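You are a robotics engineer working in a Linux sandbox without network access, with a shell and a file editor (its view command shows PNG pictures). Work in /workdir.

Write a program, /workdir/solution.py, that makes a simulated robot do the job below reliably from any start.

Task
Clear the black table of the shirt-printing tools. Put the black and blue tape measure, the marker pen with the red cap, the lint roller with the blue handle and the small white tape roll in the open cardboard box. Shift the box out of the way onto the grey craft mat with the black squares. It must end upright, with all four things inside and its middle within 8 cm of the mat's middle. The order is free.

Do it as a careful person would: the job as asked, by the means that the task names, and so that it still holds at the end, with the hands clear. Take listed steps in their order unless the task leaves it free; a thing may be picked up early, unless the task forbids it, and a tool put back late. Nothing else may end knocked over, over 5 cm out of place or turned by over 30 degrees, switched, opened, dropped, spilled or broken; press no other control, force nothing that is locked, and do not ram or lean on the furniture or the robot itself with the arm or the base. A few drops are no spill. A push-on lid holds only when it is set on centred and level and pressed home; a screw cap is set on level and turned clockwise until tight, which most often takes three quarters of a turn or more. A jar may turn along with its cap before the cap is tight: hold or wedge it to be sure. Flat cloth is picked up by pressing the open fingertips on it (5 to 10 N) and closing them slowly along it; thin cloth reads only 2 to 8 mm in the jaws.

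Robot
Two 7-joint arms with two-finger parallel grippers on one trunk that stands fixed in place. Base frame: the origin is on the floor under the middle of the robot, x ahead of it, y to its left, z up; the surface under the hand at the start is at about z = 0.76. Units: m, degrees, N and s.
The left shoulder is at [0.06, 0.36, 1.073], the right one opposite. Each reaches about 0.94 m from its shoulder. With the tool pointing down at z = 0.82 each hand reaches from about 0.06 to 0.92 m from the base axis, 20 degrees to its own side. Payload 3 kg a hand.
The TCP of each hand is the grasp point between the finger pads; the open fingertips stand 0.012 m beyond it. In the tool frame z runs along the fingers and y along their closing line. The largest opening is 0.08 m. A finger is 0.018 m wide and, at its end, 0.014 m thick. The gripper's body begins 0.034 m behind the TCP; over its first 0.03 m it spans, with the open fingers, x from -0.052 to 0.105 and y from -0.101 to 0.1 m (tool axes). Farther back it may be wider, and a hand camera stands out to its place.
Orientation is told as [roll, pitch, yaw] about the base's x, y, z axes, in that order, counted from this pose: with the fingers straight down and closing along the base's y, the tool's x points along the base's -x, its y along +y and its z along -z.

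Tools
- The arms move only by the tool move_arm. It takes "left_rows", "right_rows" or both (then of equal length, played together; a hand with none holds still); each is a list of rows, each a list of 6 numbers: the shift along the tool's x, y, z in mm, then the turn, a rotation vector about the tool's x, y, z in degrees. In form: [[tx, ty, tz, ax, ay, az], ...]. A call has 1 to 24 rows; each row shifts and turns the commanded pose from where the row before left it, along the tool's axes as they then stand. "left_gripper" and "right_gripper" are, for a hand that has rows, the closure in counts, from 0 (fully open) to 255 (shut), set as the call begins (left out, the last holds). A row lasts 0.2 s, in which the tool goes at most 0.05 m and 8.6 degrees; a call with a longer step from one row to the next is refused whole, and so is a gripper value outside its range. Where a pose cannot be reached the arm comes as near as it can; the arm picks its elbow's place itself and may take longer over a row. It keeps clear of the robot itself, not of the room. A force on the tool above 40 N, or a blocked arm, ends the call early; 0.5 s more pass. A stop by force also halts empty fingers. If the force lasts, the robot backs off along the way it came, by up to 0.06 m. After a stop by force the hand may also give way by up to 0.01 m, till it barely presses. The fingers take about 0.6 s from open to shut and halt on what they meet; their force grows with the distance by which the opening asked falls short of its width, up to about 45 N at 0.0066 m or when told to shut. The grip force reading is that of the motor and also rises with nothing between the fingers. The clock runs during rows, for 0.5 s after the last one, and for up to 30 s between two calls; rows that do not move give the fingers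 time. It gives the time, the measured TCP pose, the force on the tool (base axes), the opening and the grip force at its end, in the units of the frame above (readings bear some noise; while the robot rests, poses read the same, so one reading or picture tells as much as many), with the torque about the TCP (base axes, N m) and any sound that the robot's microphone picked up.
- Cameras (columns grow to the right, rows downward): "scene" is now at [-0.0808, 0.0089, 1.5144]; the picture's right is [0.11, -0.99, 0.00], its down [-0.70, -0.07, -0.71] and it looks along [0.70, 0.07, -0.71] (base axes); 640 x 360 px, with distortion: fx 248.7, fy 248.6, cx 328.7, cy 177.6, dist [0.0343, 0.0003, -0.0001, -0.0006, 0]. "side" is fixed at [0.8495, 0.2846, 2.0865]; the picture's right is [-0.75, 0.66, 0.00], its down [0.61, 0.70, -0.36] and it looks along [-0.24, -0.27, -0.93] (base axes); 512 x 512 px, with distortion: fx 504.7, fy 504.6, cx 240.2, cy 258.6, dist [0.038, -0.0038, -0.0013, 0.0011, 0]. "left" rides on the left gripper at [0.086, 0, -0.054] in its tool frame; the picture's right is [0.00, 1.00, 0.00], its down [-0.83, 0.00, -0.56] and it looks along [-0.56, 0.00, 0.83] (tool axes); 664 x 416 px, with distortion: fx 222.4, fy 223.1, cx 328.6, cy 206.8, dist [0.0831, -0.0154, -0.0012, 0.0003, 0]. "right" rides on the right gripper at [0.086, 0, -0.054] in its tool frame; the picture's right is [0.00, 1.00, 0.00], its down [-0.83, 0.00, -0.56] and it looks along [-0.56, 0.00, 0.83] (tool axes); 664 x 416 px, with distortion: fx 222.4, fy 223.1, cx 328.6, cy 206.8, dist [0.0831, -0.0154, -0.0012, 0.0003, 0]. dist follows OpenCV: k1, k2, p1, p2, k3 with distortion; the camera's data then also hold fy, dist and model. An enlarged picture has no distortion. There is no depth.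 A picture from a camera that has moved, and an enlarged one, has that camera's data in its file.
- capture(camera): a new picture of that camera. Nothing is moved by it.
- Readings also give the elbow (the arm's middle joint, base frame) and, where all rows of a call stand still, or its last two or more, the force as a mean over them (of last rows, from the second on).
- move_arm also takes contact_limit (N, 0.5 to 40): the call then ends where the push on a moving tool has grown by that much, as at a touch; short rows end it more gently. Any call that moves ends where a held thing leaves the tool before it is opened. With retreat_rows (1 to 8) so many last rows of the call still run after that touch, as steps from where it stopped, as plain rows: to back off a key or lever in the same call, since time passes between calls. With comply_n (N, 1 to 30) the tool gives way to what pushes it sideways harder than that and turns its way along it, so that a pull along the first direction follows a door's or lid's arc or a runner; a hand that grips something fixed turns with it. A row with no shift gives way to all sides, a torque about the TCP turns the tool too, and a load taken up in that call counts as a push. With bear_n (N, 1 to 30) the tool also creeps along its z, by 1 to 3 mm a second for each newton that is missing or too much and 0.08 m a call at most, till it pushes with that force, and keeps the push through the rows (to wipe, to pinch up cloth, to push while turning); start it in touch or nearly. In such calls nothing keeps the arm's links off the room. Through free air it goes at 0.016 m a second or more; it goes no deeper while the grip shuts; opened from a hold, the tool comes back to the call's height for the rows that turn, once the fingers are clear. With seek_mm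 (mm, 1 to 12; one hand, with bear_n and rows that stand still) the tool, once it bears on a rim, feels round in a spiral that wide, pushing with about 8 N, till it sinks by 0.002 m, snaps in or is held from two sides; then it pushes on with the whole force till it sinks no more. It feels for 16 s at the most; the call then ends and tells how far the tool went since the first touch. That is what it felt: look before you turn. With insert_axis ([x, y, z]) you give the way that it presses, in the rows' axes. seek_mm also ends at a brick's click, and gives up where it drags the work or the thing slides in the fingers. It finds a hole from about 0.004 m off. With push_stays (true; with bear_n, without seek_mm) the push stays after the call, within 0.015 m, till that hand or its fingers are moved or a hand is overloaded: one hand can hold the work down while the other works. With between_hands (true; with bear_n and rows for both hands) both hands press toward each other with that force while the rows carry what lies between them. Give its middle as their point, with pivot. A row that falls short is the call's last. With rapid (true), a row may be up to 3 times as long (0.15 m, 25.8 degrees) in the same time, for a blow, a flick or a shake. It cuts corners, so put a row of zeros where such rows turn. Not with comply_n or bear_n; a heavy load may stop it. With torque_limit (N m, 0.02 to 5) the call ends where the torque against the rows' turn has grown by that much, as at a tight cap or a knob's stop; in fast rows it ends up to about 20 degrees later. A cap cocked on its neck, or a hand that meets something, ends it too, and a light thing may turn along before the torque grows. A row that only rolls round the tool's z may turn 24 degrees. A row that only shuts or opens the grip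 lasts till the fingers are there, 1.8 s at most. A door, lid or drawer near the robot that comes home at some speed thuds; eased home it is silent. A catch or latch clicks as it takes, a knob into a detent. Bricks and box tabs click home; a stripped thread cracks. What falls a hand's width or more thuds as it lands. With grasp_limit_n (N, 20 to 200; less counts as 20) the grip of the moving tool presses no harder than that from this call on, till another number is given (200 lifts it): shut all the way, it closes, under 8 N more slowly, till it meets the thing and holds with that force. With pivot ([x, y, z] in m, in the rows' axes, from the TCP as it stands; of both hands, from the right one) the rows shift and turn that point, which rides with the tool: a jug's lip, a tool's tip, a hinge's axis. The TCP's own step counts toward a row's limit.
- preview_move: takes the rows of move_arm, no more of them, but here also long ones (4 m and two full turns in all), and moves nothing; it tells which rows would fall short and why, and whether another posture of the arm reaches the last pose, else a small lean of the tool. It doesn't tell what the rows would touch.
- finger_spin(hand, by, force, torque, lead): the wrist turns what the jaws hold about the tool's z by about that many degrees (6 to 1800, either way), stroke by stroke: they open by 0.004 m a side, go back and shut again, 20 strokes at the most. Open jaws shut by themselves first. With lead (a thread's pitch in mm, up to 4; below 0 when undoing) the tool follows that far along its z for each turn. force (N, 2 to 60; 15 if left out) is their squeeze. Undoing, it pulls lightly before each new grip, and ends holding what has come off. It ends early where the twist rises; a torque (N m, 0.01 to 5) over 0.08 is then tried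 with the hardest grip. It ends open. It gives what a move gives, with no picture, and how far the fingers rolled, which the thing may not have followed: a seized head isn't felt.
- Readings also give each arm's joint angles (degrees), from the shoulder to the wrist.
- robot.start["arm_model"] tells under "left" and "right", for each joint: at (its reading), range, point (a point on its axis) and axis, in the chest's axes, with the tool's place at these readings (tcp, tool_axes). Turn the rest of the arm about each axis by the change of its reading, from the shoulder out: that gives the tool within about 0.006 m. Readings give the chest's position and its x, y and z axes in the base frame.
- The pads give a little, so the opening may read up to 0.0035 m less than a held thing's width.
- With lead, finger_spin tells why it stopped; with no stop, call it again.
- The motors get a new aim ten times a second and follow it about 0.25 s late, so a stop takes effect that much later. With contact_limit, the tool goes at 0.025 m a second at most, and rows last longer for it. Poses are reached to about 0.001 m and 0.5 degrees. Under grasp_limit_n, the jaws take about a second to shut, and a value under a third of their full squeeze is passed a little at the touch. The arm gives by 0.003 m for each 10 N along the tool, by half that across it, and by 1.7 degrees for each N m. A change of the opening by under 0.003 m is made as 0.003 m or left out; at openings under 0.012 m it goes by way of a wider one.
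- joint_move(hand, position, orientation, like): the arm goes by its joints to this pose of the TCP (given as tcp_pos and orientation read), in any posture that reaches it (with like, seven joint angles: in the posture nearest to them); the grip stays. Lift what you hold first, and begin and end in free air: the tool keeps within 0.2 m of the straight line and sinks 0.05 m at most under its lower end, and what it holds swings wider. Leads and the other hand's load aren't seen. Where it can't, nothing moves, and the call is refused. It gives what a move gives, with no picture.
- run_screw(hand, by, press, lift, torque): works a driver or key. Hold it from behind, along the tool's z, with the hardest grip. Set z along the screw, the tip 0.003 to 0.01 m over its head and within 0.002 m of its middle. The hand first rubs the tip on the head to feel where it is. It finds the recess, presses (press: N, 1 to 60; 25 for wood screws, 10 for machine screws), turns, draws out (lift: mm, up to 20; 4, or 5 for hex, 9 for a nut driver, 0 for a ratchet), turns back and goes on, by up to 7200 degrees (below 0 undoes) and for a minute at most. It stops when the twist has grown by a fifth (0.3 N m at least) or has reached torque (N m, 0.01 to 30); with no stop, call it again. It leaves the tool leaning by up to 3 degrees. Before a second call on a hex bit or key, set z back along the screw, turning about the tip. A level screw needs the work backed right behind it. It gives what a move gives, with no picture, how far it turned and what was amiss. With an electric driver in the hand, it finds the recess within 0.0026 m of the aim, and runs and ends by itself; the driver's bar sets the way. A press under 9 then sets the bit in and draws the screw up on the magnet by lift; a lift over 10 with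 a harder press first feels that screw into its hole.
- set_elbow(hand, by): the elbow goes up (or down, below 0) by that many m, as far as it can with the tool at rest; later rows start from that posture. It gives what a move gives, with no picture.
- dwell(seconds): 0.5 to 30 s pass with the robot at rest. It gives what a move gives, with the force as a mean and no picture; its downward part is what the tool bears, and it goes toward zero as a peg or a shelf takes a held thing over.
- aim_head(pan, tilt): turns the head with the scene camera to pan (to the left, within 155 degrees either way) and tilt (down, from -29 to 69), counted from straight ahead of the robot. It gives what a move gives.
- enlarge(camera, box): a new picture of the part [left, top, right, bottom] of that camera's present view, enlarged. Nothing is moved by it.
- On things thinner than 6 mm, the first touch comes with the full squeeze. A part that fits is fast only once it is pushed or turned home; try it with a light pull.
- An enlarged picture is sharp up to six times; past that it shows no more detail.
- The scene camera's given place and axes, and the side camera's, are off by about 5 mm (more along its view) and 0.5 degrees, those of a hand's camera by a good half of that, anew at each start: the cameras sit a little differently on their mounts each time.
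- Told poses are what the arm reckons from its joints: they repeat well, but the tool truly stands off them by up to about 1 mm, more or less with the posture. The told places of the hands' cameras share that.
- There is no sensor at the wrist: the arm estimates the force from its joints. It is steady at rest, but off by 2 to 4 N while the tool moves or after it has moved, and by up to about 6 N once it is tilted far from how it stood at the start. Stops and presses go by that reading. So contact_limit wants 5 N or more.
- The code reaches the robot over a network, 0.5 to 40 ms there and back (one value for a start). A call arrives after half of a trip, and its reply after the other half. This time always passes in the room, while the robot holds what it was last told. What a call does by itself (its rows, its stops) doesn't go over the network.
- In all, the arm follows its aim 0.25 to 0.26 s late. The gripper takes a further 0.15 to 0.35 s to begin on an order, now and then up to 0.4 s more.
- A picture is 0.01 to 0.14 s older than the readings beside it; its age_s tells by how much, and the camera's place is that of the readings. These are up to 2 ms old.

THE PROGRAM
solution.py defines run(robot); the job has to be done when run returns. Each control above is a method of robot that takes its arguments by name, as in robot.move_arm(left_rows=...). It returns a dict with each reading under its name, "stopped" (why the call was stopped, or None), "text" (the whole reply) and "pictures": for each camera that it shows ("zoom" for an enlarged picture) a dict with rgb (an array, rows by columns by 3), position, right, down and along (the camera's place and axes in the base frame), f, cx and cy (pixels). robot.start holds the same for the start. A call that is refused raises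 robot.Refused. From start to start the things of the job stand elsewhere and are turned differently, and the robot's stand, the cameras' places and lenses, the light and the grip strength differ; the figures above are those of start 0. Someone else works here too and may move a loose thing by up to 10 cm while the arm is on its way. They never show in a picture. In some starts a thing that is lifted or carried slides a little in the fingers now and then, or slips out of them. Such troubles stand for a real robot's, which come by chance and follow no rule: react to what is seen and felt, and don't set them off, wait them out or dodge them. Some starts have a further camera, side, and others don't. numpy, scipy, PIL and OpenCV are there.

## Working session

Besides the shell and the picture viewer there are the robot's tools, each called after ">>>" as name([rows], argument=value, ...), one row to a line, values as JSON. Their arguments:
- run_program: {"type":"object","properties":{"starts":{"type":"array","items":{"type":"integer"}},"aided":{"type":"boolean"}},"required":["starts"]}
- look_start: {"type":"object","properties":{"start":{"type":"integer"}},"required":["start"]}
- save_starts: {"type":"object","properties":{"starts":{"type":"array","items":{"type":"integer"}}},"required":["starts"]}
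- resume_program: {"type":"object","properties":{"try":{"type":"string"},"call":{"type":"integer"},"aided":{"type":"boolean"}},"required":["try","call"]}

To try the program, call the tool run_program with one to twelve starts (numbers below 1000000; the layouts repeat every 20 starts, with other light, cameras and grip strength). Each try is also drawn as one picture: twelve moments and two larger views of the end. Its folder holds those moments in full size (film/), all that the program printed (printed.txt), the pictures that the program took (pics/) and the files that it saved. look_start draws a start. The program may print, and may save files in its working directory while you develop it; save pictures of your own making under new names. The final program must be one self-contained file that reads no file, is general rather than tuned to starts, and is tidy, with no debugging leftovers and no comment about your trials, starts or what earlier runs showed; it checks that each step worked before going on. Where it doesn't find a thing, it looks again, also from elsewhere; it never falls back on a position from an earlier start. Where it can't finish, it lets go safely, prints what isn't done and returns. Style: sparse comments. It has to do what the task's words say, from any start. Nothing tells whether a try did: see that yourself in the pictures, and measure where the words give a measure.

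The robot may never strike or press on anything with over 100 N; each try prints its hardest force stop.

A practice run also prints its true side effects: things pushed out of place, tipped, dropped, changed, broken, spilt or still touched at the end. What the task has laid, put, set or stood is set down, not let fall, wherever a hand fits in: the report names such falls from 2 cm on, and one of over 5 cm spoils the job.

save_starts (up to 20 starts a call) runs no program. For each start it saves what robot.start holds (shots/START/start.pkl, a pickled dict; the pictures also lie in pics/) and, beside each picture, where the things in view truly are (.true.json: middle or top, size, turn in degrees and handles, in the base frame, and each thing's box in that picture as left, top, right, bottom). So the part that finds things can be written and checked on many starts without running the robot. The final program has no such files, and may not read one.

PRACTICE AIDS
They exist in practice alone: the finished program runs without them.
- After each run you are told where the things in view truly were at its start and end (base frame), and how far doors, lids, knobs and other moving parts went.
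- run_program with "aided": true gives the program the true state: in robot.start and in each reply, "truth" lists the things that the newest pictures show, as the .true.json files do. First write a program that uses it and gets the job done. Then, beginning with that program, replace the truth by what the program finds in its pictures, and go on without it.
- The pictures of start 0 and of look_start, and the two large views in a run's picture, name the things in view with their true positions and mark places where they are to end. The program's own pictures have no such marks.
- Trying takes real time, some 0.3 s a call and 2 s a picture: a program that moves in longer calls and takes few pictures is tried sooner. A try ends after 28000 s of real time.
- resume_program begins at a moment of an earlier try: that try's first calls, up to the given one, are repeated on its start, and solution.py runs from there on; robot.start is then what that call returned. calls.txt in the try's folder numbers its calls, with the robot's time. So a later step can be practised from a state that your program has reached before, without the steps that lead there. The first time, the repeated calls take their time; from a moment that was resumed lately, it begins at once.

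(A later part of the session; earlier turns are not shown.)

>>> run_program(starts=[200,201,202,203,204,205,206,207,208,209], aided=false)

```text
start 200: the program ran to its end; ended at 337 s after 172 calls; force stops 0; side effects: none; picture: runs/025_start200/film.png
truly, at the start (base frame, m): tape measure middle [0.348, -0.264, 0.793], turned 29.0 degrees; open cardboard box middle [0.49, 0.06, 0.849], turned -92.0 degrees; marker pen middle [0.358, 0.167, 0.768], turned -167.0 degrees; lint roller middle [0.268, 0.0, 0.786], turned -90.0 degrees; white tape roll middle [0.415, 0.264, 0.769], turned 135.0 degrees; craft mat middle [0.89, 0.09, 0.761], turned -90.0 degrees; wave transfer middle [0.565, 0.295, 0.76], its own corners [[0.52, 0.349, 0.76], [0.511, 0.249, 0.76], [0.611, 0.241, 0.76], [0.619, 0.34, 0.76]], 100% lying open
truly, at the end (base frame, m): tape measure middle [0.839, 0.076, 0.801], turned -180.0 degrees; open cardboard box middle [0.889, 0.09, 0.842], turned -90.0 degrees; marker pen middle [0.913, 0.016, 0.776], turned 179.0 degrees; lint roller middle [0.887, 0.122, 0.794], turned -46.0 degrees; white tape roll middle [0.95, 0.179, 0.777], turned 150.0 degrees; craft mat middle [0.89, 0.09, 0.761], turned -90.0 degrees; blank fabric patch middle [0.4, 0.52, 0.761], its own corners [[0.357, 0.562, 0.761], [0.363, 0.472, 0.761], [0.443, 0.478, 0.761], [0.437, 0.568, 0.761]], 100% lying open; flower transfer middle [0.57, 0.42, 0.76], its own corners [[0.515, 0.464, 0.76], [0.526, 0.365, 0.76], [0.625, 0.375, 0.76], [0.615, 0.475, 0.76]], 100% lying open; wave transfer middle [0.565, 0.295, 0.76], its own corners [[0.52, 0.349, 0.76], [0.511, 0.249, 0.76], [0.611, 0.241, 0.76], [0.619, 0.34, 0.76]], 100% lying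 open
truly, parts that move: sticky roll turns from 0 (shut) to 360 (open) degrees: 0 at the start, -0.2 to 0 on the way, -0.2 at the end

start 201: the program ran to its end; ended at 372 s after 202 calls; force stops 0; side effects: none; picture: runs/025_start201/film.png
truly, at the start (base frame, m): tape measure middle [0.375, -0.245, 0.793], turned 14.0 degrees; open cardboard box middle [0.546, 0.159, 0.85], turned -88.0 degrees; marker pen middle [0.342, 0.496, 0.769], turned 148.0 degrees; lint roller middle [0.318, 0.1, 0.786], turned -90.0 degrees; white tape roll middle [0.445, 0.178, 0.769], turned 31.0 degrees; craft mat middle [0.94, 0.19, 0.761], turned -90.0 degrees
truly, at the end (base frame, m): tape measure middle [0.937, 0.249, 0.793], turned -34.0 degrees; open cardboard box middle [0.926, 0.194, 0.842], turned -90.0 degrees; marker pen middle [0.937, 0.189, 0.777], turned -179.0 degrees; lint roller middle [0.934, 0.166, 0.795], turned -138.0 degrees; craft mat middle [0.94, 0.19, 0.761], turned -90.0 degrees; blank fabric patch middle [0.45, 0.62, 0.761], its own corners [[0.407, 0.662, 0.761], [0.413, 0.572, 0.761], [0.493, 0.578, 0.761], [0.487, 0.668, 0.761]], 100% lying open
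truly, parts that move: sticky roll turns from 0 (shut) to 360 (open) degrees: 0 at the start, -1 to 2.7 on the way, 1.8 at the end

start 202: the program ran to its end; ended at 335 s after 175 calls; force stops 0; side effects: none; picture: runs/025_start202/film.png
truly, at the start (base frame, m): tape measure middle [0.308, -0.414, 0.793], turned 176.0 degrees; open cardboard box middle [0.487, 0.008, 0.84], turned -90.0 degrees; marker pen middle [0.305, 0.142, 0.769], turned 87.0 degrees; lint roller middle [0.267, -0.05, 0.786], turned -90.0 degrees; white tape roll middle [0.268, 0.325, 0.769], turned 62.0 degrees; craft mat middle [0.89, 0.04, 0.761], turned -90.0 degrees
truly, at the end (base frame, m): tape measure middle [0.834, 0.035, 0.801], turned 0.0 degrees; open cardboard box middle [0.877, 0.048, 0.842], turned -90.0 degrees; marker pen middle [0.899, -0.032, 0.776], turned -180.0 degrees; lint roller middle [0.876, 0.088, 0.794], turned -47.0 degrees; white tape roll middle [0.935, 0.139, 0.777], turned 22.0 degrees; craft mat middle [0.89, 0.04, 0.761], turned -90.0 degrees; blank fabric patch middle [0.4, 0.47, 0.761], its own corners [[0.357, 0.512, 0.761], [0.363, 0.422, 0.761], [0.443, 0.428, 0.761], [0.437, 0.518, 0.761]], 100% lying open; flower transfer middle [0.57, 0.37, 0.76], its own corners [[0.515, 0.414, 0.76], [0.526, 0.315, 0.76], [0.625, 0.325, 0.76], [0.615, 0.425, 0.76]], 100% lying open
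truly, parts that move: sticky roll turns from 0 (shut) to 360 (open) degrees: 0 at the start, -0.4 to 0 on the way, -0.4 at the end

start 203: the program ran to its end; ended at 322 s after 170 calls; force stops 0; side effects: none; picture: runs/025_start203/film.png
truly, at the start (base frame, m): tape measure middle [0.389, -0.259, 0.793], turned -19.0 degrees; open cardboard box middle [0.487, 0.108, 0.84], turned -90.0 degrees; marker pen middle [0.341, 0.153, 0.769], turned -63.0 degrees; lint roller middle [0.268, 0.05, 0.786], turned -90.0 degrees; white tape roll middle [0.382, 0.324, 0.769], turned 66.0 degrees; craft mat middle [0.89, 0.14, 0.761], turned -90.0 degrees
truly, at the end (base frame, m): tape measure middle [0.862, 0.129, 0.801], turned 180.0 degrees; open cardboard box middle [0.897, 0.143, 0.842], turned -90.0 degrees; marker pen middle [0.918, 0.07, 0.776], turned 0.0 degrees; lint roller middle [0.898, 0.183, 0.799], turned -46.0 degrees; white tape roll middle [0.872, 0.203, 0.777], turned 73.0 degrees; craft mat middle [0.89, 0.14, 0.761], turned -90.0 degrees; blank fabric patch middle [0.4, 0.57, 0.761], its own corners [[0.357, 0.612, 0.761], [0.363, 0.522, 0.761], [0.443, 0.528, 0.761], [0.437, 0.618, 0.761]], 100% lying open; flower transfer middle [0.57, 0.47, 0.76], its own corners [[0.515, 0.514, 0.76], [0.526, 0.415, 0.76], [0.625, 0.425, 0.76], [0.615, 0.525, 0.76]], 100% lying open; wave transfer middle [0.565, 0.345, 0.76], its own corners [[0.52, 0.399, 0.76], [0.511, 0.299, 0.76], [0.611, 0.291, 0.76], [0.619, 0.39, 0.76]], 100% lying open
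truly, parts that move: sticky roll turns from 0 (shut) to 360 (open) degrees: 0 at the start, -2.7 to 4.7 on the way, 4.7 at the end

start 204: the program ran to its end; ended at 327 s after 173 calls; force stops 0; side effects: none; picture: runs/025_start204/film.png
truly, at the start (base frame, m): tape measure middle [0.392, -0.193, 0.793], turned 16.0 degrees; open cardboard box middle [0.487, 0.008, 0.84], turned -90.0 degrees; marker pen middle [0.356, 0.187, 0.769], turned -40.0 degrees; lint roller middle [0.267, -0.05, 0.786], turned -90.0 degrees; white tape roll middle [0.446, 0.298, 0.769], turned -152.0 degrees; craft mat middle [0.89, 0.04, 0.761], turned -90.0 degrees
truly, at the end (base frame, m): tape measure middle [0.858, 0.07, 0.819], turned -149.0 degrees; open cardboard box middle [0.878, 0.049, 0.842], turned -90.0 degrees; marker pen middle [0.859, 0.091, 0.776], turned -148.0 degrees; lint roller middle [0.884, 0.023, 0.799], turned -133.0 degrees; white tape roll middle [0.895, 0.051, 0.777], turned -167.0 degrees; craft mat middle [0.89, 0.04, 0.761], turned -90.0 degrees; blank fabric patch middle [0.4, 0.47, 0.761], its own corners [[0.357, 0.512, 0.761], [0.363, 0.422, 0.761], [0.443, 0.428, 0.761], [0.437, 0.518, 0.761]], 100% lying open; flower transfer middle [0.57, 0.37, 0.76], its own corners [[0.515, 0.414, 0.76], [0.526, 0.315, 0.76], [0.625, 0.325, 0.76], [0.615, 0.425, 0.76]], 100% lying open
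truly, parts that move: sticky roll turns from 0 (shut) to 360 (open) degrees: 0 at the start, -3.9 to 2.8 on the way, -3.9 at the end

start 205: the program ran to its end; ended at 341 s after 176 calls; force stops 0; side effects: none; picture: runs/025_start205/film.png
truly, at the start (base frame, m): tape measure middle [0.491, -0.034, 0.793], turned -145.0 degrees; open cardboard box middle [0.537, 0.158, 0.84], turned -90.0 degrees; marker pen middle [0.349, 0.398, 0.769], turned 1.0 degrees; lint roller middle [0.318, 0.1, 0.786], turned -90.0 degrees; white tape roll middle [0.322, 0.464, 0.769], turned -112.0 degrees; craft mat middle [0.94, 0.19, 0.761], turned -90.0 degrees
truly, at the end (base frame, m): tape measure middle [0.887, 0.173, 0.801], turned -1.0 degrees; open cardboard box middle [0.927, 0.189, 0.842], turned -90.0 degrees; marker pen middle [0.949, 0.116, 0.776], turned 0.0 degrees; lint roller middle [0.927, 0.226, 0.794], turned -47.0 degrees; white tape roll middle [0.984, 0.284, 0.777], turned -28.0 degrees; craft mat middle [0.94, 0.19, 0.761], turned -90.0 degrees; blank fabric patch middle [0.45, 0.62, 0.761], its own corners [[0.407, 0.662, 0.761], [0.413, 0.572, 0.761], [0.493, 0.578, 0.761], [0.487, 0.668, 0.761]], 100% lying open
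truly, parts that move: sticky roll turns from 0 (shut) to 360 (open) degrees: 0 at the start, -0.1 to 0 on the way, -0.1 at the end

start 206: the program ran to its end; ended at 449 s after 237 calls; force stops 0; side effects: none; picture: runs/025_start206/film.png
truly, at the start (base frame, m): tape measure middle [0.467, -0.299, 0.793], turned -134.0 degrees; open cardboard box middle [0.544, 0.112, 0.849], turned -89.0 degrees; marker pen middle [0.402, 0.115, 0.769], turned 30.0 degrees; lint roller middle [0.318, 0.05, 0.786], turned -90.0 degrees; white tape roll middle [0.384, 0.423, 0.769], turned -29.0 degrees; craft mat middle [0.94, 0.14, 0.761], turned -90.0 degrees; wave transfer middle [0.615, 0.345, 0.76], its own corners [[0.57, 0.399, 0.76], [0.561, 0.299, 0.76], [0.661, 0.291, 0.76], [0.669, 0.39, 0.76]], 100% lying open
truly, at the end (base frame, m): tape measure middle [0.87, 0.187, 0.81], turned -52.0 degrees; open cardboard box middle [0.912, 0.145, 0.842], turned -90.0 degrees; marker pen middle [0.9, 0.162, 0.776], turned -148.0 degrees; lint roller middle [0.916, 0.118, 0.797], turned -135.0 degrees; white tape roll middle [0.942, 0.15, 0.777], turned -33.0 degrees; craft mat middle [0.94, 0.14, 0.761], turned -90.0 degrees; blank fabric patch middle [0.45, 0.57, 0.761], its own corners [[0.407, 0.612, 0.761], [0.413, 0.522, 0.761], [0.493, 0.528, 0.761], [0.487, 0.618, 0.761]], 100% lying open
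truly, parts that move: sticky roll turns from 0 (shut) to 360 (open) degrees: 0 at the start, -2.6 to 1.8 on the way, -2.6 at the end; heat press handle turns from 0 (shut) to 76 (open) degrees: -0 at the start, -0 to -0 on the way, -0 at the end

start 207: the program ran to its end; ended at 314 s after 164 calls; force stops 0; side effects: none; picture: runs/025_start207/film.png
truly, at the start (base frame, m): tape measure middle [0.381, -0.191, 0.793], turned -35.0 degrees; open cardboard box middle [0.537, 0.108, 0.84], turned -90.0 degrees; marker pen middle [0.416, 0.236, 0.769], turned 83.0 degrees; lint roller middle [0.318, 0.05, 0.786], turned -90.0 degrees; white tape roll middle [0.315, 0.229, 0.769], turned -4.0 degrees; craft mat middle [0.94, 0.14, 0.761], turned -90.0 degrees; wave transfer middle [0.615, 0.345, 0.76], its own corners [[0.57, 0.399, 0.76], [0.561, 0.3, 0.76], [0.66, 0.291, 0.76], [0.669, 0.39, 0.76]], 100% lying open
truly, at the end (base frame, m): tape measure middle [0.943, 0.177, 0.801], turned 23.0 degrees; open cardboard box middle [0.911, 0.142, 0.842], turned -90.0 degrees; marker pen middle [0.925, 0.139, 0.777], turned 173.0 degrees; lint roller middle [0.904, 0.117, 0.796], turned -47.0 degrees; white tape roll middle [0.968, 0.233, 0.777], turned 9.0 degrees; craft mat middle [0.94, 0.14, 0.761], turned -90.0 degrees; blank fabric patch middle [0.45, 0.57, 0.761], its own corners [[0.407, 0.612, 0.761], [0.413, 0.522, 0.761], [0.493, 0.528, 0.761], [0.487, 0.618, 0.761]], 100% lying open
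truly, parts that move: sticky roll turns from 0 (shut) to 360 (open) degrees: 0 at the start, -0.4 to 0.8 on the way, 0.7 at the end

start 208: the program ran to its end; ended at 323 s after 166 calls; force stops 0; side effects: none; picture: runs/025_start208/film.png
truly, at the start (base frame, m): tape measure middle [0.32, -0.139, 0.793], turned -53.0 degrees; open cardboard box middle [0.537, 0.158, 0.84], turned -90.0 degrees; marker pen middle [0.381, 0.28, 0.769], turned 100.0 degrees; lint roller middle [0.318, 0.1, 0.786], turned -90.0 degrees; white tape roll middle [0.353, 0.402, 0.769], turned 97.0 degrees; craft mat middle [0.94, 0.19, 0.761], turned -90.0 degrees
truly, at the end (base frame, m): tape measure middle [0.881, 0.181, 0.801], turned 179.0 degrees; open cardboard box middle [0.925, 0.193, 0.842], turned -90.0 degrees; marker pen middle [0.947, 0.118, 0.776], turned 180.0 degrees; lint roller middle [0.922, 0.234, 0.794], turned -46.0 degrees; white tape roll middle [0.979, 0.287, 0.777], turned 100.0 degrees; craft mat middle [0.94, 0.19, 0.761], turned -90.0 degrees; blank fabric patch middle [0.45, 0.62, 0.761], its own corners [[0.407, 0.662, 0.761], [0.413, 0.572, 0.761], [0.493, 0.578, 0.761], [0.487, 0.668, 0.761]], 100% lying open
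truly, parts that move: sticky roll turns from 0 (shut) to 360 (open) degrees: 0 at the start, -3.3 to 0 on the way, -3.3 at the end

start 209: the program ran to its end; ended at 330 s after 166 calls; force stops 0; side effects: none; picture: runs/025_start209/film.png
truly, at the start (base frame, m): tape measure middle [0.395, -0.151, 0.793], turned -177.0 degrees; open cardboard box middle [0.535, 0.16, 0.849], turned -91.0 degrees; marker pen middle [0.438, 0.281, 0.77], turned 19.0 degrees; lint roller middle [0.318, 0.1, 0.786], turned -90.0 degrees; white tape roll middle [0.345, 0.53, 0.769], turned -119.0 degrees; craft mat middle [0.94, 0.19, 0.761], turned -90.0 degrees
truly, at the end (base frame, m): tape measure middle [0.877, 0.175, 0.801], turned 0.0 degrees; open cardboard box middle [0.923, 0.189, 0.842], turned -90.0 degrees; marker pen middle [0.946, 0.08, 0.777], turned 0.0 degrees; lint roller middle [0.922, 0.223, 0.794], turned -46.0 degrees; white tape roll middle [0.978, 0.284, 0.777], turned -104.0 degrees; craft mat middle [0.94, 0.19, 0.761], turned -90.0 degrees; blank fabric patch middle [0.45, 0.62, 0.761], its own corners [[0.407, 0.662, 0.761], [0.413, 0.572, 0.761], [0.493, 0.578, 0.761], [0.487, 0.668, 0.761]], 100% lying open
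truly, parts that move: sticky roll turns from 0 (shut) to 360 (open) degrees: 0 at the start, -0.2 to 0 on the way, -0.2 at the end
```

```bash
cd /workdir; ls runs/025_start201 runs/025_start201/pics | head -20; head -5 runs/025_start201/calls.txt | cut -c1-200; for r in runs/025_*; do echo $r $(cat $r/printed.txt | wc -c) $(grep -c "left the tool" $r/calls.txt) $(grep -c "dwell" $r/calls.txt); done
cat > dev/v_end.py <<'E'
import sys,glob,os,cv2,numpy as np
out=[]
for run in sorted(glob.glob('/workdir/runs/'+sys.argv[1])):
    p=sorted(glob.glob(run+'/pics/*.png'),key=lambda p:int(os.path.basename(p).split('_')[0]))[-1]
    im=cv2.imread(p)[:300,130:530]; im=np.uint8(255*(im/255.)**0.6); im=cv2.resize(im,(320,240)); cv2.putText(im,run[-3:],(4,230),0,0.7,(0,255,0),2); out.append(im)
while len(out)%4: out.append(out[0]*0)
cv2.imwrite('/workdir/pics/m.png',np.vstack([np.hstack(out[i:i+4]) for i in range(0,len(out),4)]))
E
python3 dev/v_end.py '025_*'
```

```text
runs/025_start201:
calls.txt
film
film.png
pics
printed.txt
solution.py

runs/025_start201/pics:
000_left.json
000_left.png
000_right.json
000_right.png
000_scene.json
000_scene.png
000_side.json
000_side.png
004_left.json
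004_left.png
008_left.json
1 3.0 s move_arm
2 5.5 s move_arm
3 5.5 s capture
4 11.4 s move_arm
5 12.1 s move_arm
runs/025_start200 0 0 2
runs/025_start201 0 0 8
runs/025_start202 0 0 3
runs/025_start203 0 0 3
runs/025_start204 0 0 6
runs/025_start205 0 0 1
runs/025_start206 0 0 9
runs/025_start207 0 0 5
runs/025_start208 0 0 1
runs/025_start209 0 0 1
```

View /workdir/pics/m.png

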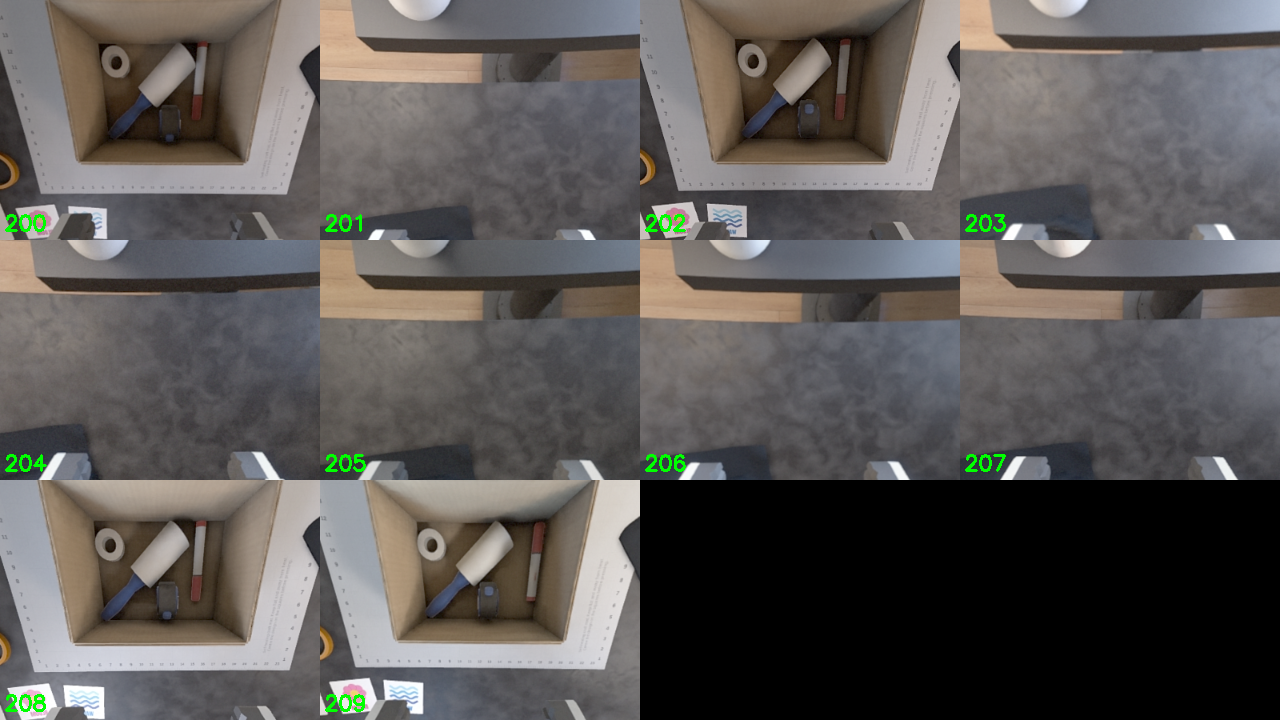

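```bash
cd /workdir; cat > dev/v_end.py <<'E'
import sys,glob,os,cv2,json,numpy as np
out=[]
for run in sorted(glob.glob('/workdir/runs/'+sys.argv[1])):
    p=[p for p in sorted(glob.glob(run+'/pics/*.png'),key=lambda p:int(os.path.basename(p).split('_')[0])) if json.load(open(p[:-4]+'.json'))['position'][0]>0.78][-1]
    im=cv2.imread(p)[:225,180:480]; im=np.uint8(255*(im/255.)**0.6); im=cv2.resize(im,(320,240)); cv2.putText(im,run[-3:],(4,230),0,0.7,(0,255,0),2); out.append(im)
while len(out)%4: out.append(out[0]*0)
cv2.imwrite('/workdir/pics/m.png',np.vstack([np.hstack(out[i:i+4]) for i in range(0,len(out),4)]))
E
python3 dev/v_end.py '025_*'; cat runs/025_start201/pics/004_left.json | head -c 900
```

```text
{"position": [0.533, 0.1397, 1.2052], "right": [-0.0006, 1.0, 0.0033], "down": [0.8281, -0.0014, 0.5605], "along": [0.5605, 0.0031, -0.8281], "f": 222.4, "cx": 328.6, "cy": 206.8, "fy": 223.1, "dist": [0.0831, -0.0154, -0.0012, 0.0003, 0], "model": "radial", "age_s": 0.023}
```

View /workdir/pics/m.png

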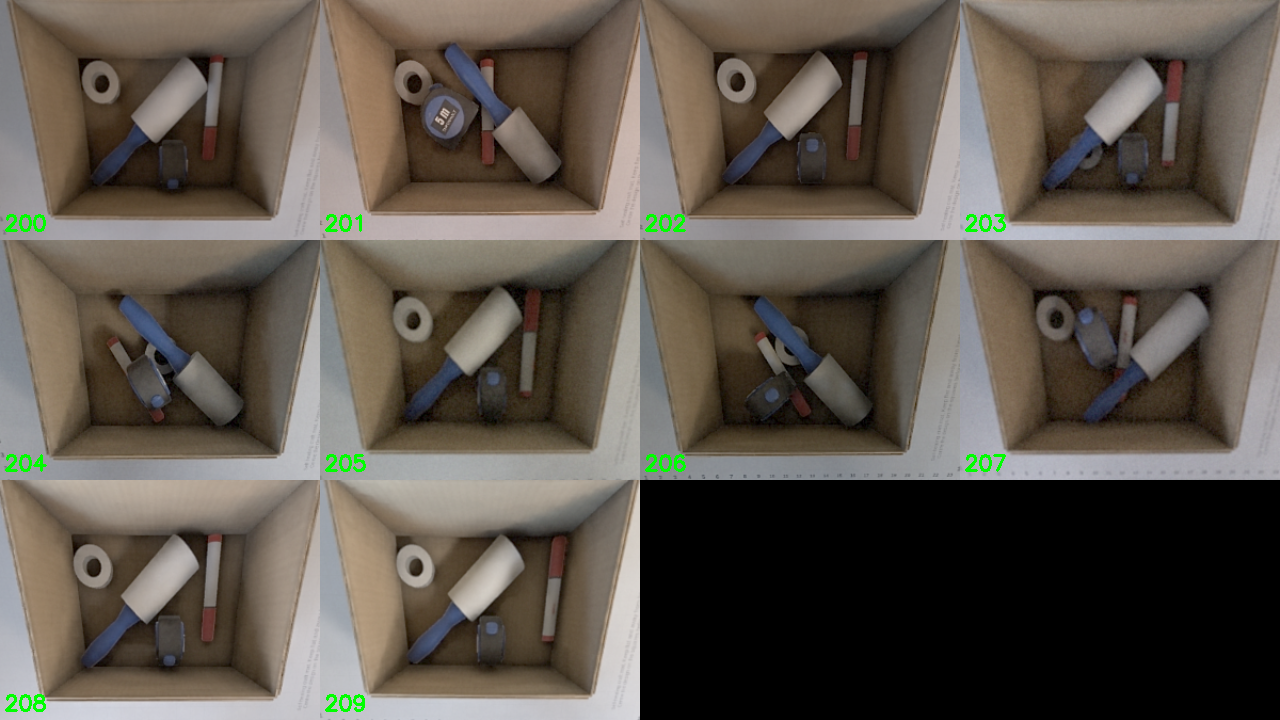

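```bash
cd /workdir; cat > dev/t_seq.py <<'E'
import sys,glob,os,json
for run in sorted(glob.glob('/workdir/runs/'+sys.argv[1])):
    pics=[p for p in sorted(glob.glob(run+'/pics/*.json'),key=lambda p:int(os.path.basename(p).split('_')[0])) if not os.path.basename(p).startswith('000_')]
    s='';k=0
    for l in open(run+'/calls.txt'):
        c=l.split()[-1]
        if c=='capture':
            z=json.load(open(pics[k]))['position'][2]; s+=('\n   H%d '%k if z<0.96 else 'c'); k+=1
        else: s+={'move_arm':'.','dwell':'D','joint_move':''}[c]
    print(run[-3:],' | '.join(x.strip() for x in s.split('\n')[1:]))
E
python3 dev/t_seq.py '025_*'
cat > dev/v_seq.py <<'E'
import sys,glob,os,cv2,numpy as np
out=[]
for a in sys.argv[1:]:
    r,ks=a.split(':'); run=glob.glob('/workdir/runs/'+r)[0]
    pics=[p for p in sorted(glob.glob(run+'/pics/*.png'),key=lambda p:int(os.path.basename(p).split('_')[0])) if not os.path.basename(p).startswith('000_')]
    lo,hi=map(int,ks.split('-'))
    for k in range(lo,hi+1):
        im=cv2.resize(np.uint8(255*(cv2.imread(pics[k])[:,100:560]/255.)**0.6),(160,145)); cv2.putText(im,run[-3:]+'#%d'%k,(2,12),0,0.4,(0,255,0)); out.append(im)
while len(out)%8: out.append(out[0]*0)
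cv2.imwrite('/workdir/pics/m.png',np.vstack([np.hstack(out[i:i+8]) for i in range(0,len(out),8)]))
E
```

```text
200 H9 ..c.. | H11 .....c....D...........c.c.. | H15 .....c...............c.c.. | H19 .....c...........c..c.c.c.. | H25 .....c....D.....c..c..c...c.............c..
201 H9 .....c....D...........c.c.. | H13 ....D..c.c.. | H16 ....D..c.c.. | H19 .....c..D..c.c.. | H23 ....D..c.c.. | H26 .....c......D.....c..c.c.c.. | H32 .....c....D.D.....c..c..c..c.............c.c..c..c.
202 H9 ....c.. | H11 .....c....D.D...........c.c.. | H15 .....c...............c.c.. | H19 .....c...........c..c.c..c.. | H25 ......c....D.....c..c..c..c.............c..
203 H12 .....D.c.c.. | H15 .....c...............c.c.. | H19 .....c......D.D.....c..c.c..c.. | H25 ......c.........c..c..c..c.............c.c..c...c.
204 H13 .....c..D..c.c.. | H17 .....c....D.D.....c.c.. | H21 .....c......D.....c..c.c.c.. | H27 ......c....D.D.....c...c..c..c.............c.c..c..c.
205 H9 .....c....D...........c.c.. | H13 ....c.. | H15 .....c...............c.c.. | H19 .....c...........c..c.. | H23 ......c.........c..c..c..c.............c.c..c..c.
206 H9 .....c.D..c.c.. | H13 ....D..c..c.........c...c.c.c.. | H20 ....D..c.c.. | H23 ....D..c.c.. | H26 .....c.........c.c.. | H30 ....D..c.c.. | H33 ....D..c.c.. | H36 .....c......D.....c.c.. | H40 .....c....D.D.....c..c..c..c.............c.c..c...c.
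207 H9 .....c....D...........c.c.. | H13 .....c..D..c.c.. | H17 .....c......D.....c..c.c..c.. | H23 .....c....D.D.....c..c..c..c.............c.c..c..c.
208 H9 .....c....D...........c.c.. | H13 .....c...............c.c.. | H17 .....c...........c..c.c..c.. | H23 ......c.........c..c..c..c.............c...
209 H9 .....c...............c.c.. | H13 .....c...............c.c.. | H17 .....c...........c..c.c.c.. | H23 .....c....D.....c..c..c..c.............c..
```

```bash
cd /workdir; python3 dev/v_seq.py 025_start201:13-28 025_start203:12-13 025_start204:13-15 025_start207:13-15 025_start206:9-24
```

```text
(no output)
```

View /workdir/pics/m.png

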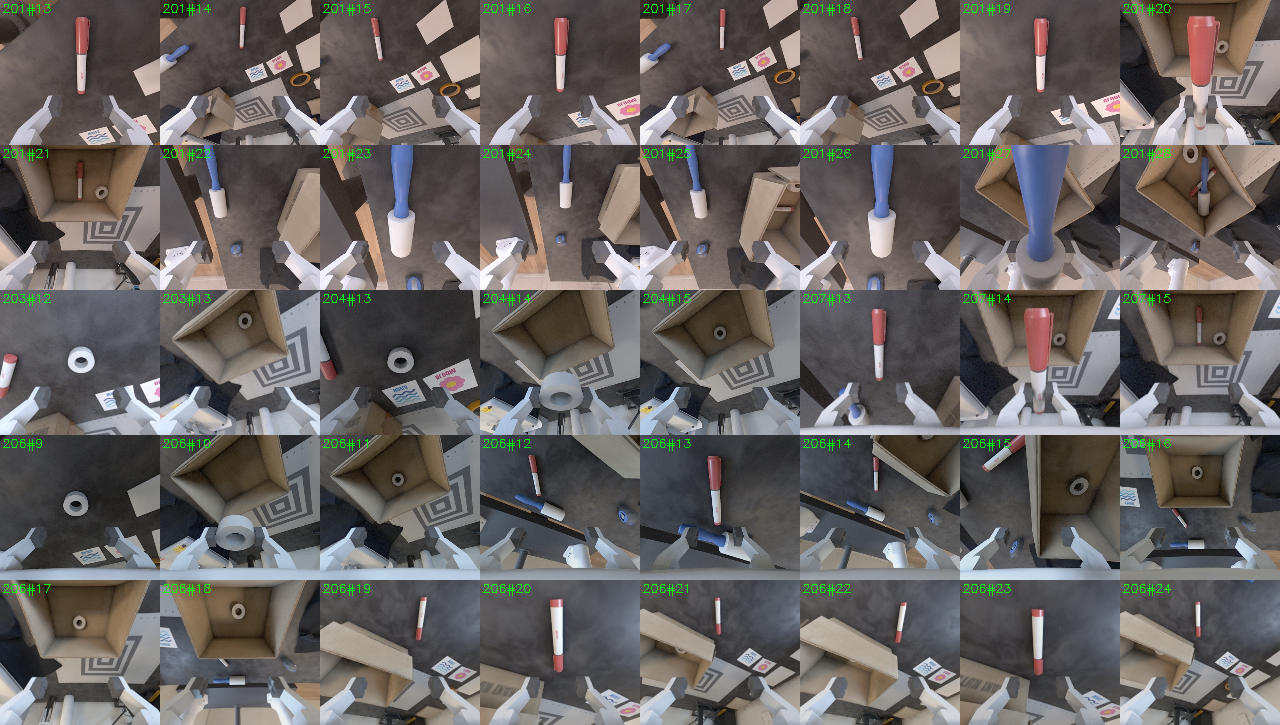

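View /workdir/runs/025_start206/film.png

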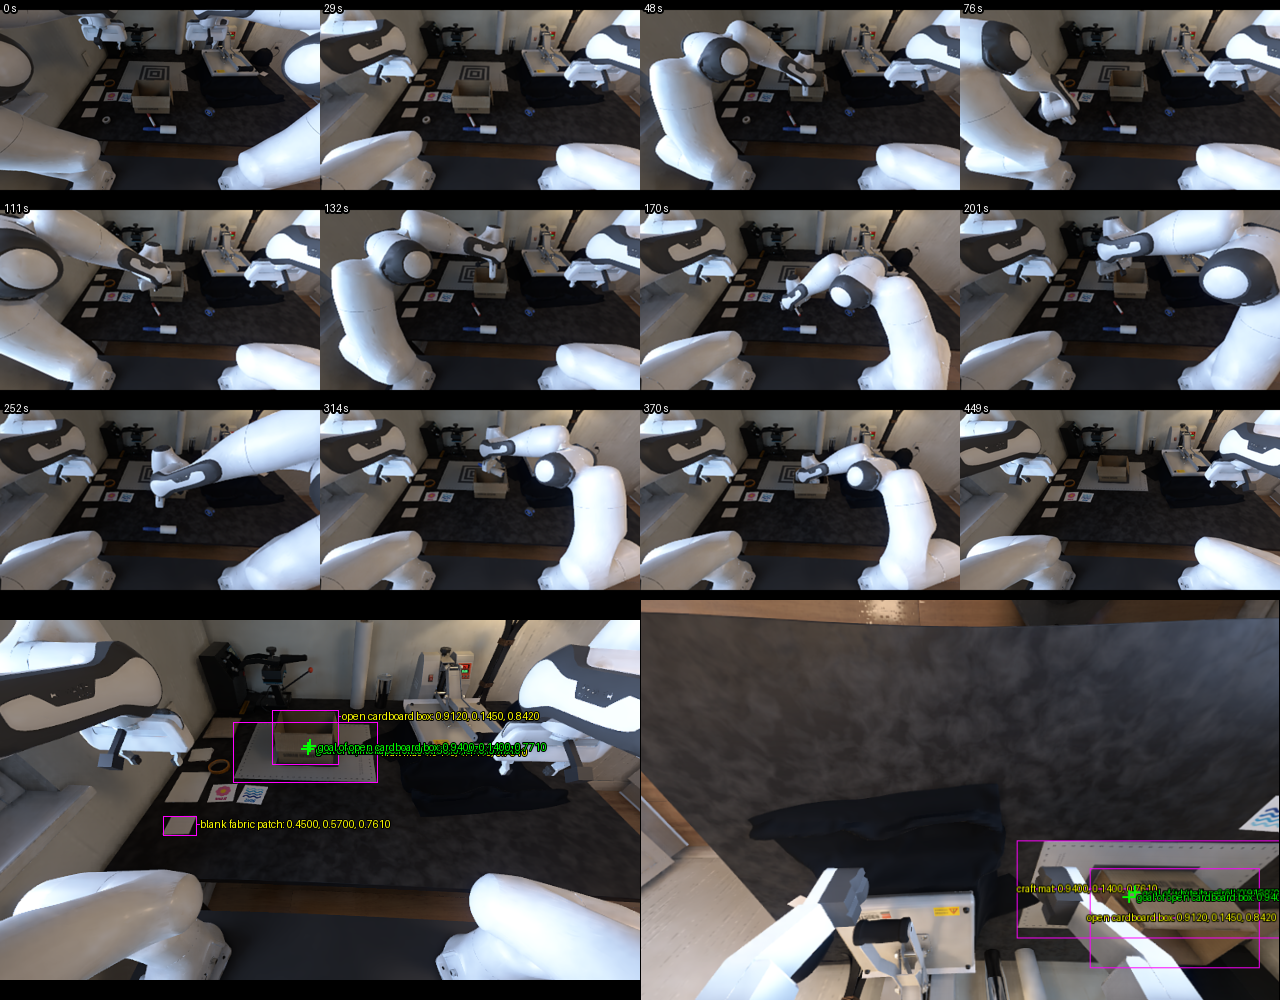

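```bash
cd /workdir; cmp solution.py keep/v4_clean.py && echo same
```

```text
same
```

>>> run_program(starts=[210,211,212,213,214,215,216,217,218,219], aided=false)

```text
start 210: the program ran to its end; ended at 383 s after 200 calls; force stops 0; side effects: none; picture: runs/026_start210/film.png
truly, at the start (base frame, m): tape measure middle [0.361, -0.338, 0.793], turned -72.0 degrees; open cardboard box middle [0.537, 0.108, 0.84], turned -90.0 degrees; marker pen middle [0.292, 0.492, 0.769], turned 81.0 degrees; lint roller middle [0.318, 0.05, 0.786], turned -90.0 degrees; white tape roll middle [0.432, 0.265, 0.769], turned 35.0 degrees; craft mat middle [0.94, 0.14, 0.761], turned -90.0 degrees
truly, at the end (base frame, m): tape measure middle [0.873, 0.13, 0.784], turned 93.0 degrees; open cardboard box middle [0.913, 0.145, 0.842], turned -89.0 degrees; marker pen middle [0.913, 0.068, 0.776], turned 0.0 degrees; lint roller middle [0.913, 0.183, 0.794], turned -46.0 degrees; white tape roll middle [0.971, 0.235, 0.777], turned 49.0 degrees; craft mat middle [0.94, 0.14, 0.761], turned -90.0 degrees; blank fabric patch middle [0.45, 0.57, 0.761], its own corners [[0.407, 0.612, 0.761], [0.413, 0.522, 0.761], [0.493, 0.528, 0.761], [0.487, 0.618, 0.761]], 100% lying open
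truly, parts that move: sticky roll turns from 0 (shut) to 360 (open) degrees: 0 at the start, -0.2 to 0 on the way, -0.2 at the end

start 211: the program ran to its end; ended at 431 s after 241 calls; force stops 0; side effects: none; picture: runs/026_start211/film.png
truly, at the start (base frame, m): tape measure middle [0.333, -0.283, 0.793], turned 121.0 degrees; open cardboard box middle [0.485, 0.104, 0.849], turned -90.0 degrees; marker pen middle [0.344, 0.459, 0.769], turned 3.0 degrees; lint roller middle [0.268, 0.05, 0.786], turned -90.0 degrees; white tape roll middle [0.43, 0.243, 0.769], turned 122.0 degrees; craft mat middle [0.89, 0.14, 0.761], turned -90.0 degrees
truly, at the end (base frame, m): tape measure middle [0.569, 0.031, 0.8], turned 6.0 degrees; open cardboard box middle [0.619, 0.047, 0.841], turned -88.0 degrees; marker pen middle [0.645, -0.025, 0.776], turned 3.0 degrees; lint roller middle [0.616, 0.081, 0.793], turned -44.0 degrees; white tape roll middle [0.674, 0.138, 0.777], turned 128.0 degrees; craft mat middle [0.89, 0.14, 0.761], turned -90.0 degrees; blank fabric patch middle [0.4, 0.57, 0.761], its own corners [[0.357, 0.612, 0.761], [0.363, 0.522, 0.761], [0.443, 0.528, 0.761], [0.437, 0.618, 0.761]], 100% lying open; flower transfer middle [0.57, 0.47, 0.76], its own corners [[0.515, 0.514, 0.76], [0.526, 0.415, 0.76], [0.625, 0.426, 0.76], [0.614, 0.525, 0.76]], 100% lying open; wave transfer middle [0.565, 0.345, 0.76], its own corners [[0.52, 0.399, 0.76], [0.511, 0.3, 0.76], [0.61, 0.291, 0.76], [0.619, 0.39, 0.76]], 100% lying open
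truly, parts that move: sticky roll turns from 0 (shut) to 360 (open) degrees: 0 at the start, -0.1 to 0 on the way, -0.1 at the end; heat press handle turns from 0 (shut) to 76 (open) degrees: -0 at the start, -0 to -0 on the way, -0 at the end
Not done: the box is not on the mat; the box could not be shifted

start 212: the program ran to its end; ended at 308 s after 162 calls; force stops 0; side effects: none; picture: runs/026_start212/film.png
truly, at the start (base frame, m): tape measure middle [0.403, -0.149, 0.793], turned -125.0 degrees; open cardboard box middle [0.495, 0.111, 0.85], turned -90.0 degrees; marker pen middle [0.323, 0.246, 0.769], turned 39.0 degrees; lint roller middle [0.268, 0.05, 0.786], turned -90.0 degrees; white tape roll middle [0.39, 0.113, 0.769], turned -25.0 degrees; craft mat middle [0.89, 0.14, 0.761], turned -90.0 degrees
truly, at the end (base frame, m): tape measure middle [0.856, 0.125, 0.801], turned 0.0 degrees; open cardboard box middle [0.898, 0.14, 0.842], turned -90.0 degrees; marker pen middle [0.922, 0.067, 0.776], turned 2.0 degrees; lint roller middle [0.894, 0.177, 0.794], turned -46.0 degrees; white tape roll middle [0.956, 0.233, 0.777], turned -30.0 degrees; craft mat middle [0.89, 0.14, 0.761], turned -90.0 degrees; blank fabric patch middle [0.4, 0.57, 0.761], its own corners [[0.357, 0.612, 0.761], [0.363, 0.522, 0.761], [0.443, 0.528, 0.761], [0.437, 0.618, 0.761]], 100% lying open; flower transfer middle [0.57, 0.47, 0.76], its own corners [[0.515, 0.514, 0.76], [0.526, 0.415, 0.76], [0.625, 0.425, 0.76], [0.615, 0.525, 0.76]], 100% lying open; wave transfer middle [0.565, 0.345, 0.76], its own corners [[0.52, 0.399, 0.76], [0.511, 0.299, 0.76], [0.611, 0.291, 0.76], [0.619, 0.39, 0.76]], 100% lying open
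truly, parts that move: sticky roll turns from 0 (shut) to 360 (open) degrees: 0 at the start, -0.2 to 0 on the way, -0.2 at the end

start 213: the program ran to its end; ended at 341 s after 180 calls; force stops 0; side effects: none; picture: runs/026_start213/film.png
truly, at the start (base frame, m): tape measure middle [0.318, -0.208, 0.793], turned 44.0 degrees; open cardboard box middle [0.487, 0.008, 0.84], turned -90.0 degrees; marker pen middle [0.375, 0.367, 0.769], turned 174.0 degrees; lint roller middle [0.267, -0.05, 0.786], turned -90.0 degrees; white tape roll middle [0.28, 0.127, 0.769], turned 125.0 degrees; craft mat middle [0.89, 0.04, 0.761], turned -90.0 degrees
truly, at the end (base frame, m): tape measure middle [0.824, 0.026, 0.801], turned -179.0 degrees; open cardboard box middle [0.874, 0.04, 0.842], turned -90.0 degrees; marker pen middle [0.899, -0.037, 0.777], turned -168.0 degrees; lint roller middle [0.871, 0.069, 0.794], turned -46.0 degrees; white tape roll middle [0.933, 0.132, 0.777], turned 152.0 degrees; craft mat middle [0.89, 0.04, 0.761], turned -90.0 degrees; blank fabric patch middle [0.4, 0.47, 0.761], its own corners [[0.357, 0.512, 0.761], [0.363, 0.422, 0.761], [0.443, 0.428, 0.761], [0.437, 0.518, 0.761]], 100% lying open; flower transfer middle [0.57, 0.37, 0.76], its own corners [[0.515, 0.414, 0.76], [0.526, 0.315, 0.76], [0.625, 0.325, 0.76], [0.615, 0.425, 0.76]], 100% lying open
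truly, parts that move: sticky roll turns from 0 (shut) to 360 (open) degrees: 0 at the start, -0.3 to 0 on the way, -0.3 at the end

start 214: the program ran to its end; ended at 320 s after 164 calls; force stops 0; side effects: none; picture: runs/026_start214/film.png
truly, at the start (base frame, m): tape measure middle [0.446, -0.116, 0.793], turned 126.0 degrees; open cardboard box middle [0.538, 0.109, 0.85], turned -90.0 degrees; marker pen middle [0.453, 0.198, 0.769], turned -124.0 degrees; lint roller middle [0.318, 0.05, 0.786], turned -90.0 degrees; white tape roll middle [0.351, 0.273, 0.769], turned 25.0 degrees; craft mat middle [0.94, 0.14, 0.761], turned -90.0 degrees
truly, at the end (base frame, m): tape measure middle [0.871, 0.134, 0.801], turned -2.0 degrees; open cardboard box middle [0.912, 0.148, 0.842], turned -90.0 degrees; marker pen middle [0.933, 0.076, 0.776], turned 0.0 degrees; lint roller middle [0.912, 0.184, 0.794], turned -47.0 degrees; white tape roll middle [0.968, 0.241, 0.777], turned 22.0 degrees; craft mat middle [0.94, 0.14, 0.761], turned -90.0 degrees; blank fabric patch middle [0.45, 0.57, 0.761], its own corners [[0.407, 0.612, 0.761], [0.413, 0.522, 0.761], [0.493, 0.528, 0.761], [0.487, 0.618, 0.761]], 100% lying open
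truly, parts that move: sticky roll turns from 0 (shut) to 360 (open) degrees: 0 at the start, -0.1 to 0 on the way, -0.1 at the end

start 215: the program ran to its end; ended at 314 s after 166 calls; force stops 0; side effects: none; picture: runs/026_start215/film.png
truly, at the start (base frame, m): tape measure middle [0.353, -0.244, 0.793], turned -64.0 degrees; open cardboard box middle [0.54, 0.164, 0.849], turned -90.0 degrees; marker pen middle [0.405, 0.334, 0.769], turned -54.0 degrees; lint roller middle [0.318, 0.1, 0.786], turned -90.0 degrees; white tape roll middle [0.429, 0.53, 0.769], turned 9.0 degrees; craft mat middle [0.94, 0.19, 0.761], turned -90.0 degrees
truly, at the end (base frame, m): tape measure middle [0.886, 0.181, 0.801], turned 1.0 degrees; open cardboard box middle [0.923, 0.195, 0.842], turned -90.0 degrees; marker pen middle [0.944, 0.121, 0.776], turned 3.0 degrees; lint roller middle [0.927, 0.235, 0.794], turned -46.0 degrees; white tape roll middle [0.98, 0.288, 0.777], turned -4.0 degrees; craft mat middle [0.94, 0.19, 0.761], turned -90.0 degrees; blank fabric patch middle [0.45, 0.62, 0.761], its own corners [[0.407, 0.662, 0.761], [0.413, 0.572, 0.761], [0.493, 0.578, 0.761], [0.487, 0.668, 0.761]], 100% lying open
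truly, parts that move: sticky roll turns from 0 (shut) to 360 (open) degrees: 0 at the start, -0.4 to 0 on the way, -0.4 at the end

start 216: the program ran to its end; ended at 310 s after 162 calls; force stops 0; side effects: none; picture: runs/026_start216/film.png
truly, at the start (base frame, m): tape measure middle [0.304, -0.371, 0.793], turned 43.0 degrees; open cardboard box middle [0.486, 0.103, 0.85], turned -90.0 degrees; marker pen middle [0.384, 0.406, 0.769], turned -72.0 degrees; lint roller middle [0.268, 0.05, 0.786], turned -90.0 degrees; white tape roll middle [0.422, 0.23, 0.769], turned -31.0 degrees; craft mat middle [0.89, 0.14, 0.761], turned -90.0 degrees; wave transfer middle [0.565, 0.345, 0.76], its own corners [[0.52, 0.399, 0.76], [0.511, 0.299, 0.76], [0.611, 0.291, 0.76], [0.619, 0.39, 0.76]], 100% lying open
truly, at the end (base frame, m): tape measure middle [0.84, 0.122, 0.801], turned 179.0 degrees; open cardboard box middle [0.892, 0.135, 0.842], turned -90.0 degrees; marker pen middle [0.914, 0.062, 0.776], turned 1.0 degrees; lint roller middle [0.889, 0.17, 0.794], turned -47.0 degrees; white tape roll middle [0.948, 0.227, 0.777], turned -29.0 degrees; craft mat middle [0.89, 0.14, 0.761], turned -90.0 degrees; blank fabric patch middle [0.4, 0.57, 0.761], its own corners [[0.357, 0.612, 0.761], [0.363, 0.522, 0.761], [0.443, 0.528, 0.761], [0.437, 0.618, 0.761]], 100% lying open; flower transfer middle [0.57, 0.47, 0.76], its own corners [[0.515, 0.514, 0.76], [0.526, 0.415, 0.76], [0.625, 0.425, 0.76], [0.615, 0.525, 0.76]], 100% lying open; wave transfer middle [0.565, 0.345, 0.76], its own corners [[0.52, 0.399, 0.76], [0.511, 0.299, 0.76], [0.611, 0.291, 0.76], [0.619, 0.39, 0.76]], 100% lying open
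truly, parts that move: sticky roll turns from 0 (shut) to 360 (open) degrees: 0 at the start, -0.5 to 0 on the way, -0.5 at the end

start 217: the program ran to its end; ended at 314 s after 163 calls; force stops 0; side effects: none; picture: runs/026_start217/film.png
truly, at the start (base frame, m): tape measure middle [0.393, -0.202, 0.793], turned 141.0 degrees; open cardboard box middle [0.484, 0.011, 0.849], turned -91.0 degrees; marker pen middle [0.354, 0.141, 0.77], turned 2.0 degrees; lint roller middle [0.267, -0.05, 0.786], turned -90.0 degrees; white tape roll middle [0.369, 0.313, 0.769], turned 169.0 degrees; craft mat middle [0.89, 0.04, 0.761], turned -90.0 degrees
truly, at the end (base frame, m): tape measure middle [0.842, 0.032, 0.801], turned 0.0 degrees; open cardboard box middle [0.879, 0.046, 0.842], turned -90.0 degrees; marker pen middle [0.899, -0.028, 0.776], turned 0.0 degrees; lint roller middle [0.879, 0.085, 0.794], turned -47.0 degrees; white tape roll middle [0.934, 0.14, 0.777], turned 178.0 degrees; craft mat middle [0.89, 0.04, 0.761], turned -90.0 degrees; blank fabric patch middle [0.4, 0.47, 0.761], its own corners [[0.357, 0.512, 0.761], [0.363, 0.422, 0.761], [0.443, 0.428, 0.761], [0.437, 0.518, 0.761]], 100% lying open; flower transfer middle [0.57, 0.37, 0.76], its own corners [[0.515, 0.414, 0.76], [0.526, 0.315, 0.76], [0.625, 0.325, 0.76], [0.615, 0.425, 0.76]], 100% lying open
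truly, parts that move: sticky roll turns from 0 (shut) to 360 (open) degrees: 0 at the start, -1.6 to 0 on the way, -1.6 at the end

start 218: the program ran to its end; ended at 348 s after 183 calls; force stops 0; side effects: none; picture: runs/026_start218/film.png
truly, at the start (base frame, m): tape measure middle [0.399, -0.191, 0.793], turned -63.0 degrees; open cardboard box middle [0.496, 0.009, 0.85], turned -89.0 degrees; marker pen middle [0.362, 0.042, 0.769], turned -12.0 degrees; lint roller middle [0.267, -0.05, 0.786], turned -90.0 degrees; white tape roll middle [0.411, 0.319, 0.769], turned -130.0 degrees; craft mat middle [0.89, 0.04, 0.761], turned -90.0 degrees
truly, at the end (base frame, m): tape measure middle [0.836, 0.031, 0.801], turned -1.0 degrees; open cardboard box middle [0.877, 0.047, 0.842], turned -90.0 degrees; marker pen middle [0.9, -0.02, 0.777], turned 179.0 degrees; lint roller middle [0.876, 0.083, 0.794], turned -47.0 degrees; white tape roll middle [0.934, 0.139, 0.777], turned -132.0 degrees; craft mat middle [0.89, 0.04, 0.761], turned -90.0 degrees; blank fabric patch middle [0.4, 0.47, 0.761], its own corners [[0.357, 0.512, 0.761], [0.363, 0.422, 0.761], [0.443, 0.428, 0.761], [0.437, 0.518, 0.761]], 100% lying open; flower transfer middle [0.57, 0.37, 0.76], its own corners [[0.515, 0.414, 0.76], [0.526, 0.315, 0.76], [0.625, 0.325, 0.76], [0.615, 0.425, 0.76]], 100% lying open
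truly, parts that move: sticky roll turns from 0 (shut) to 360 (open) degrees: 0 at the start, -0.2 to 1.1 on the way, 0.8 at the end

start 219: the program ran to its end; ended at 324 s after 165 calls; force stops 0; side effects: none; picture: runs/026_start219/film.png
truly, at the start (base frame, m): tape measure middle [0.389, -0.185, 0.793], turned -167.0 degrees; open cardboard box middle [0.537, 0.158, 0.84], turned -90.0 degrees; marker pen middle [0.36, 0.372, 0.769], turned -58.0 degrees; lint roller middle [0.318, 0.1, 0.786], turned -90.0 degrees; white tape roll middle [0.338, 0.553, 0.769], turned 159.0 degrees; craft mat middle [0.94, 0.19, 0.761], turned -90.0 degrees
truly, at the end (base frame, m): tape measure middle [0.88, 0.181, 0.801], turned 0.0 degrees; open cardboard box middle [0.922, 0.195, 0.842], turned -90.0 degrees; marker pen middle [0.942, 0.122, 0.776], turned 1.0 degrees; lint roller middle [0.916, 0.234, 0.794], turned -46.0 degrees; white tape roll middle [0.971, 0.291, 0.777], turned 162.0 degrees; craft mat middle [0.94, 0.19, 0.761], turned -90.0 degrees; blank fabric patch middle [0.45, 0.62, 0.761], its own corners [[0.407, 0.662, 0.761], [0.413, 0.572, 0.761], [0.493, 0.578, 0.761], [0.487, 0.668, 0.761]], 100% lying open
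truly, parts that move: sticky roll turns from 0 (shut) to 360 (open) degrees: 0 at the start, -0.2 to 0 on the way, -0.2 at the end
```

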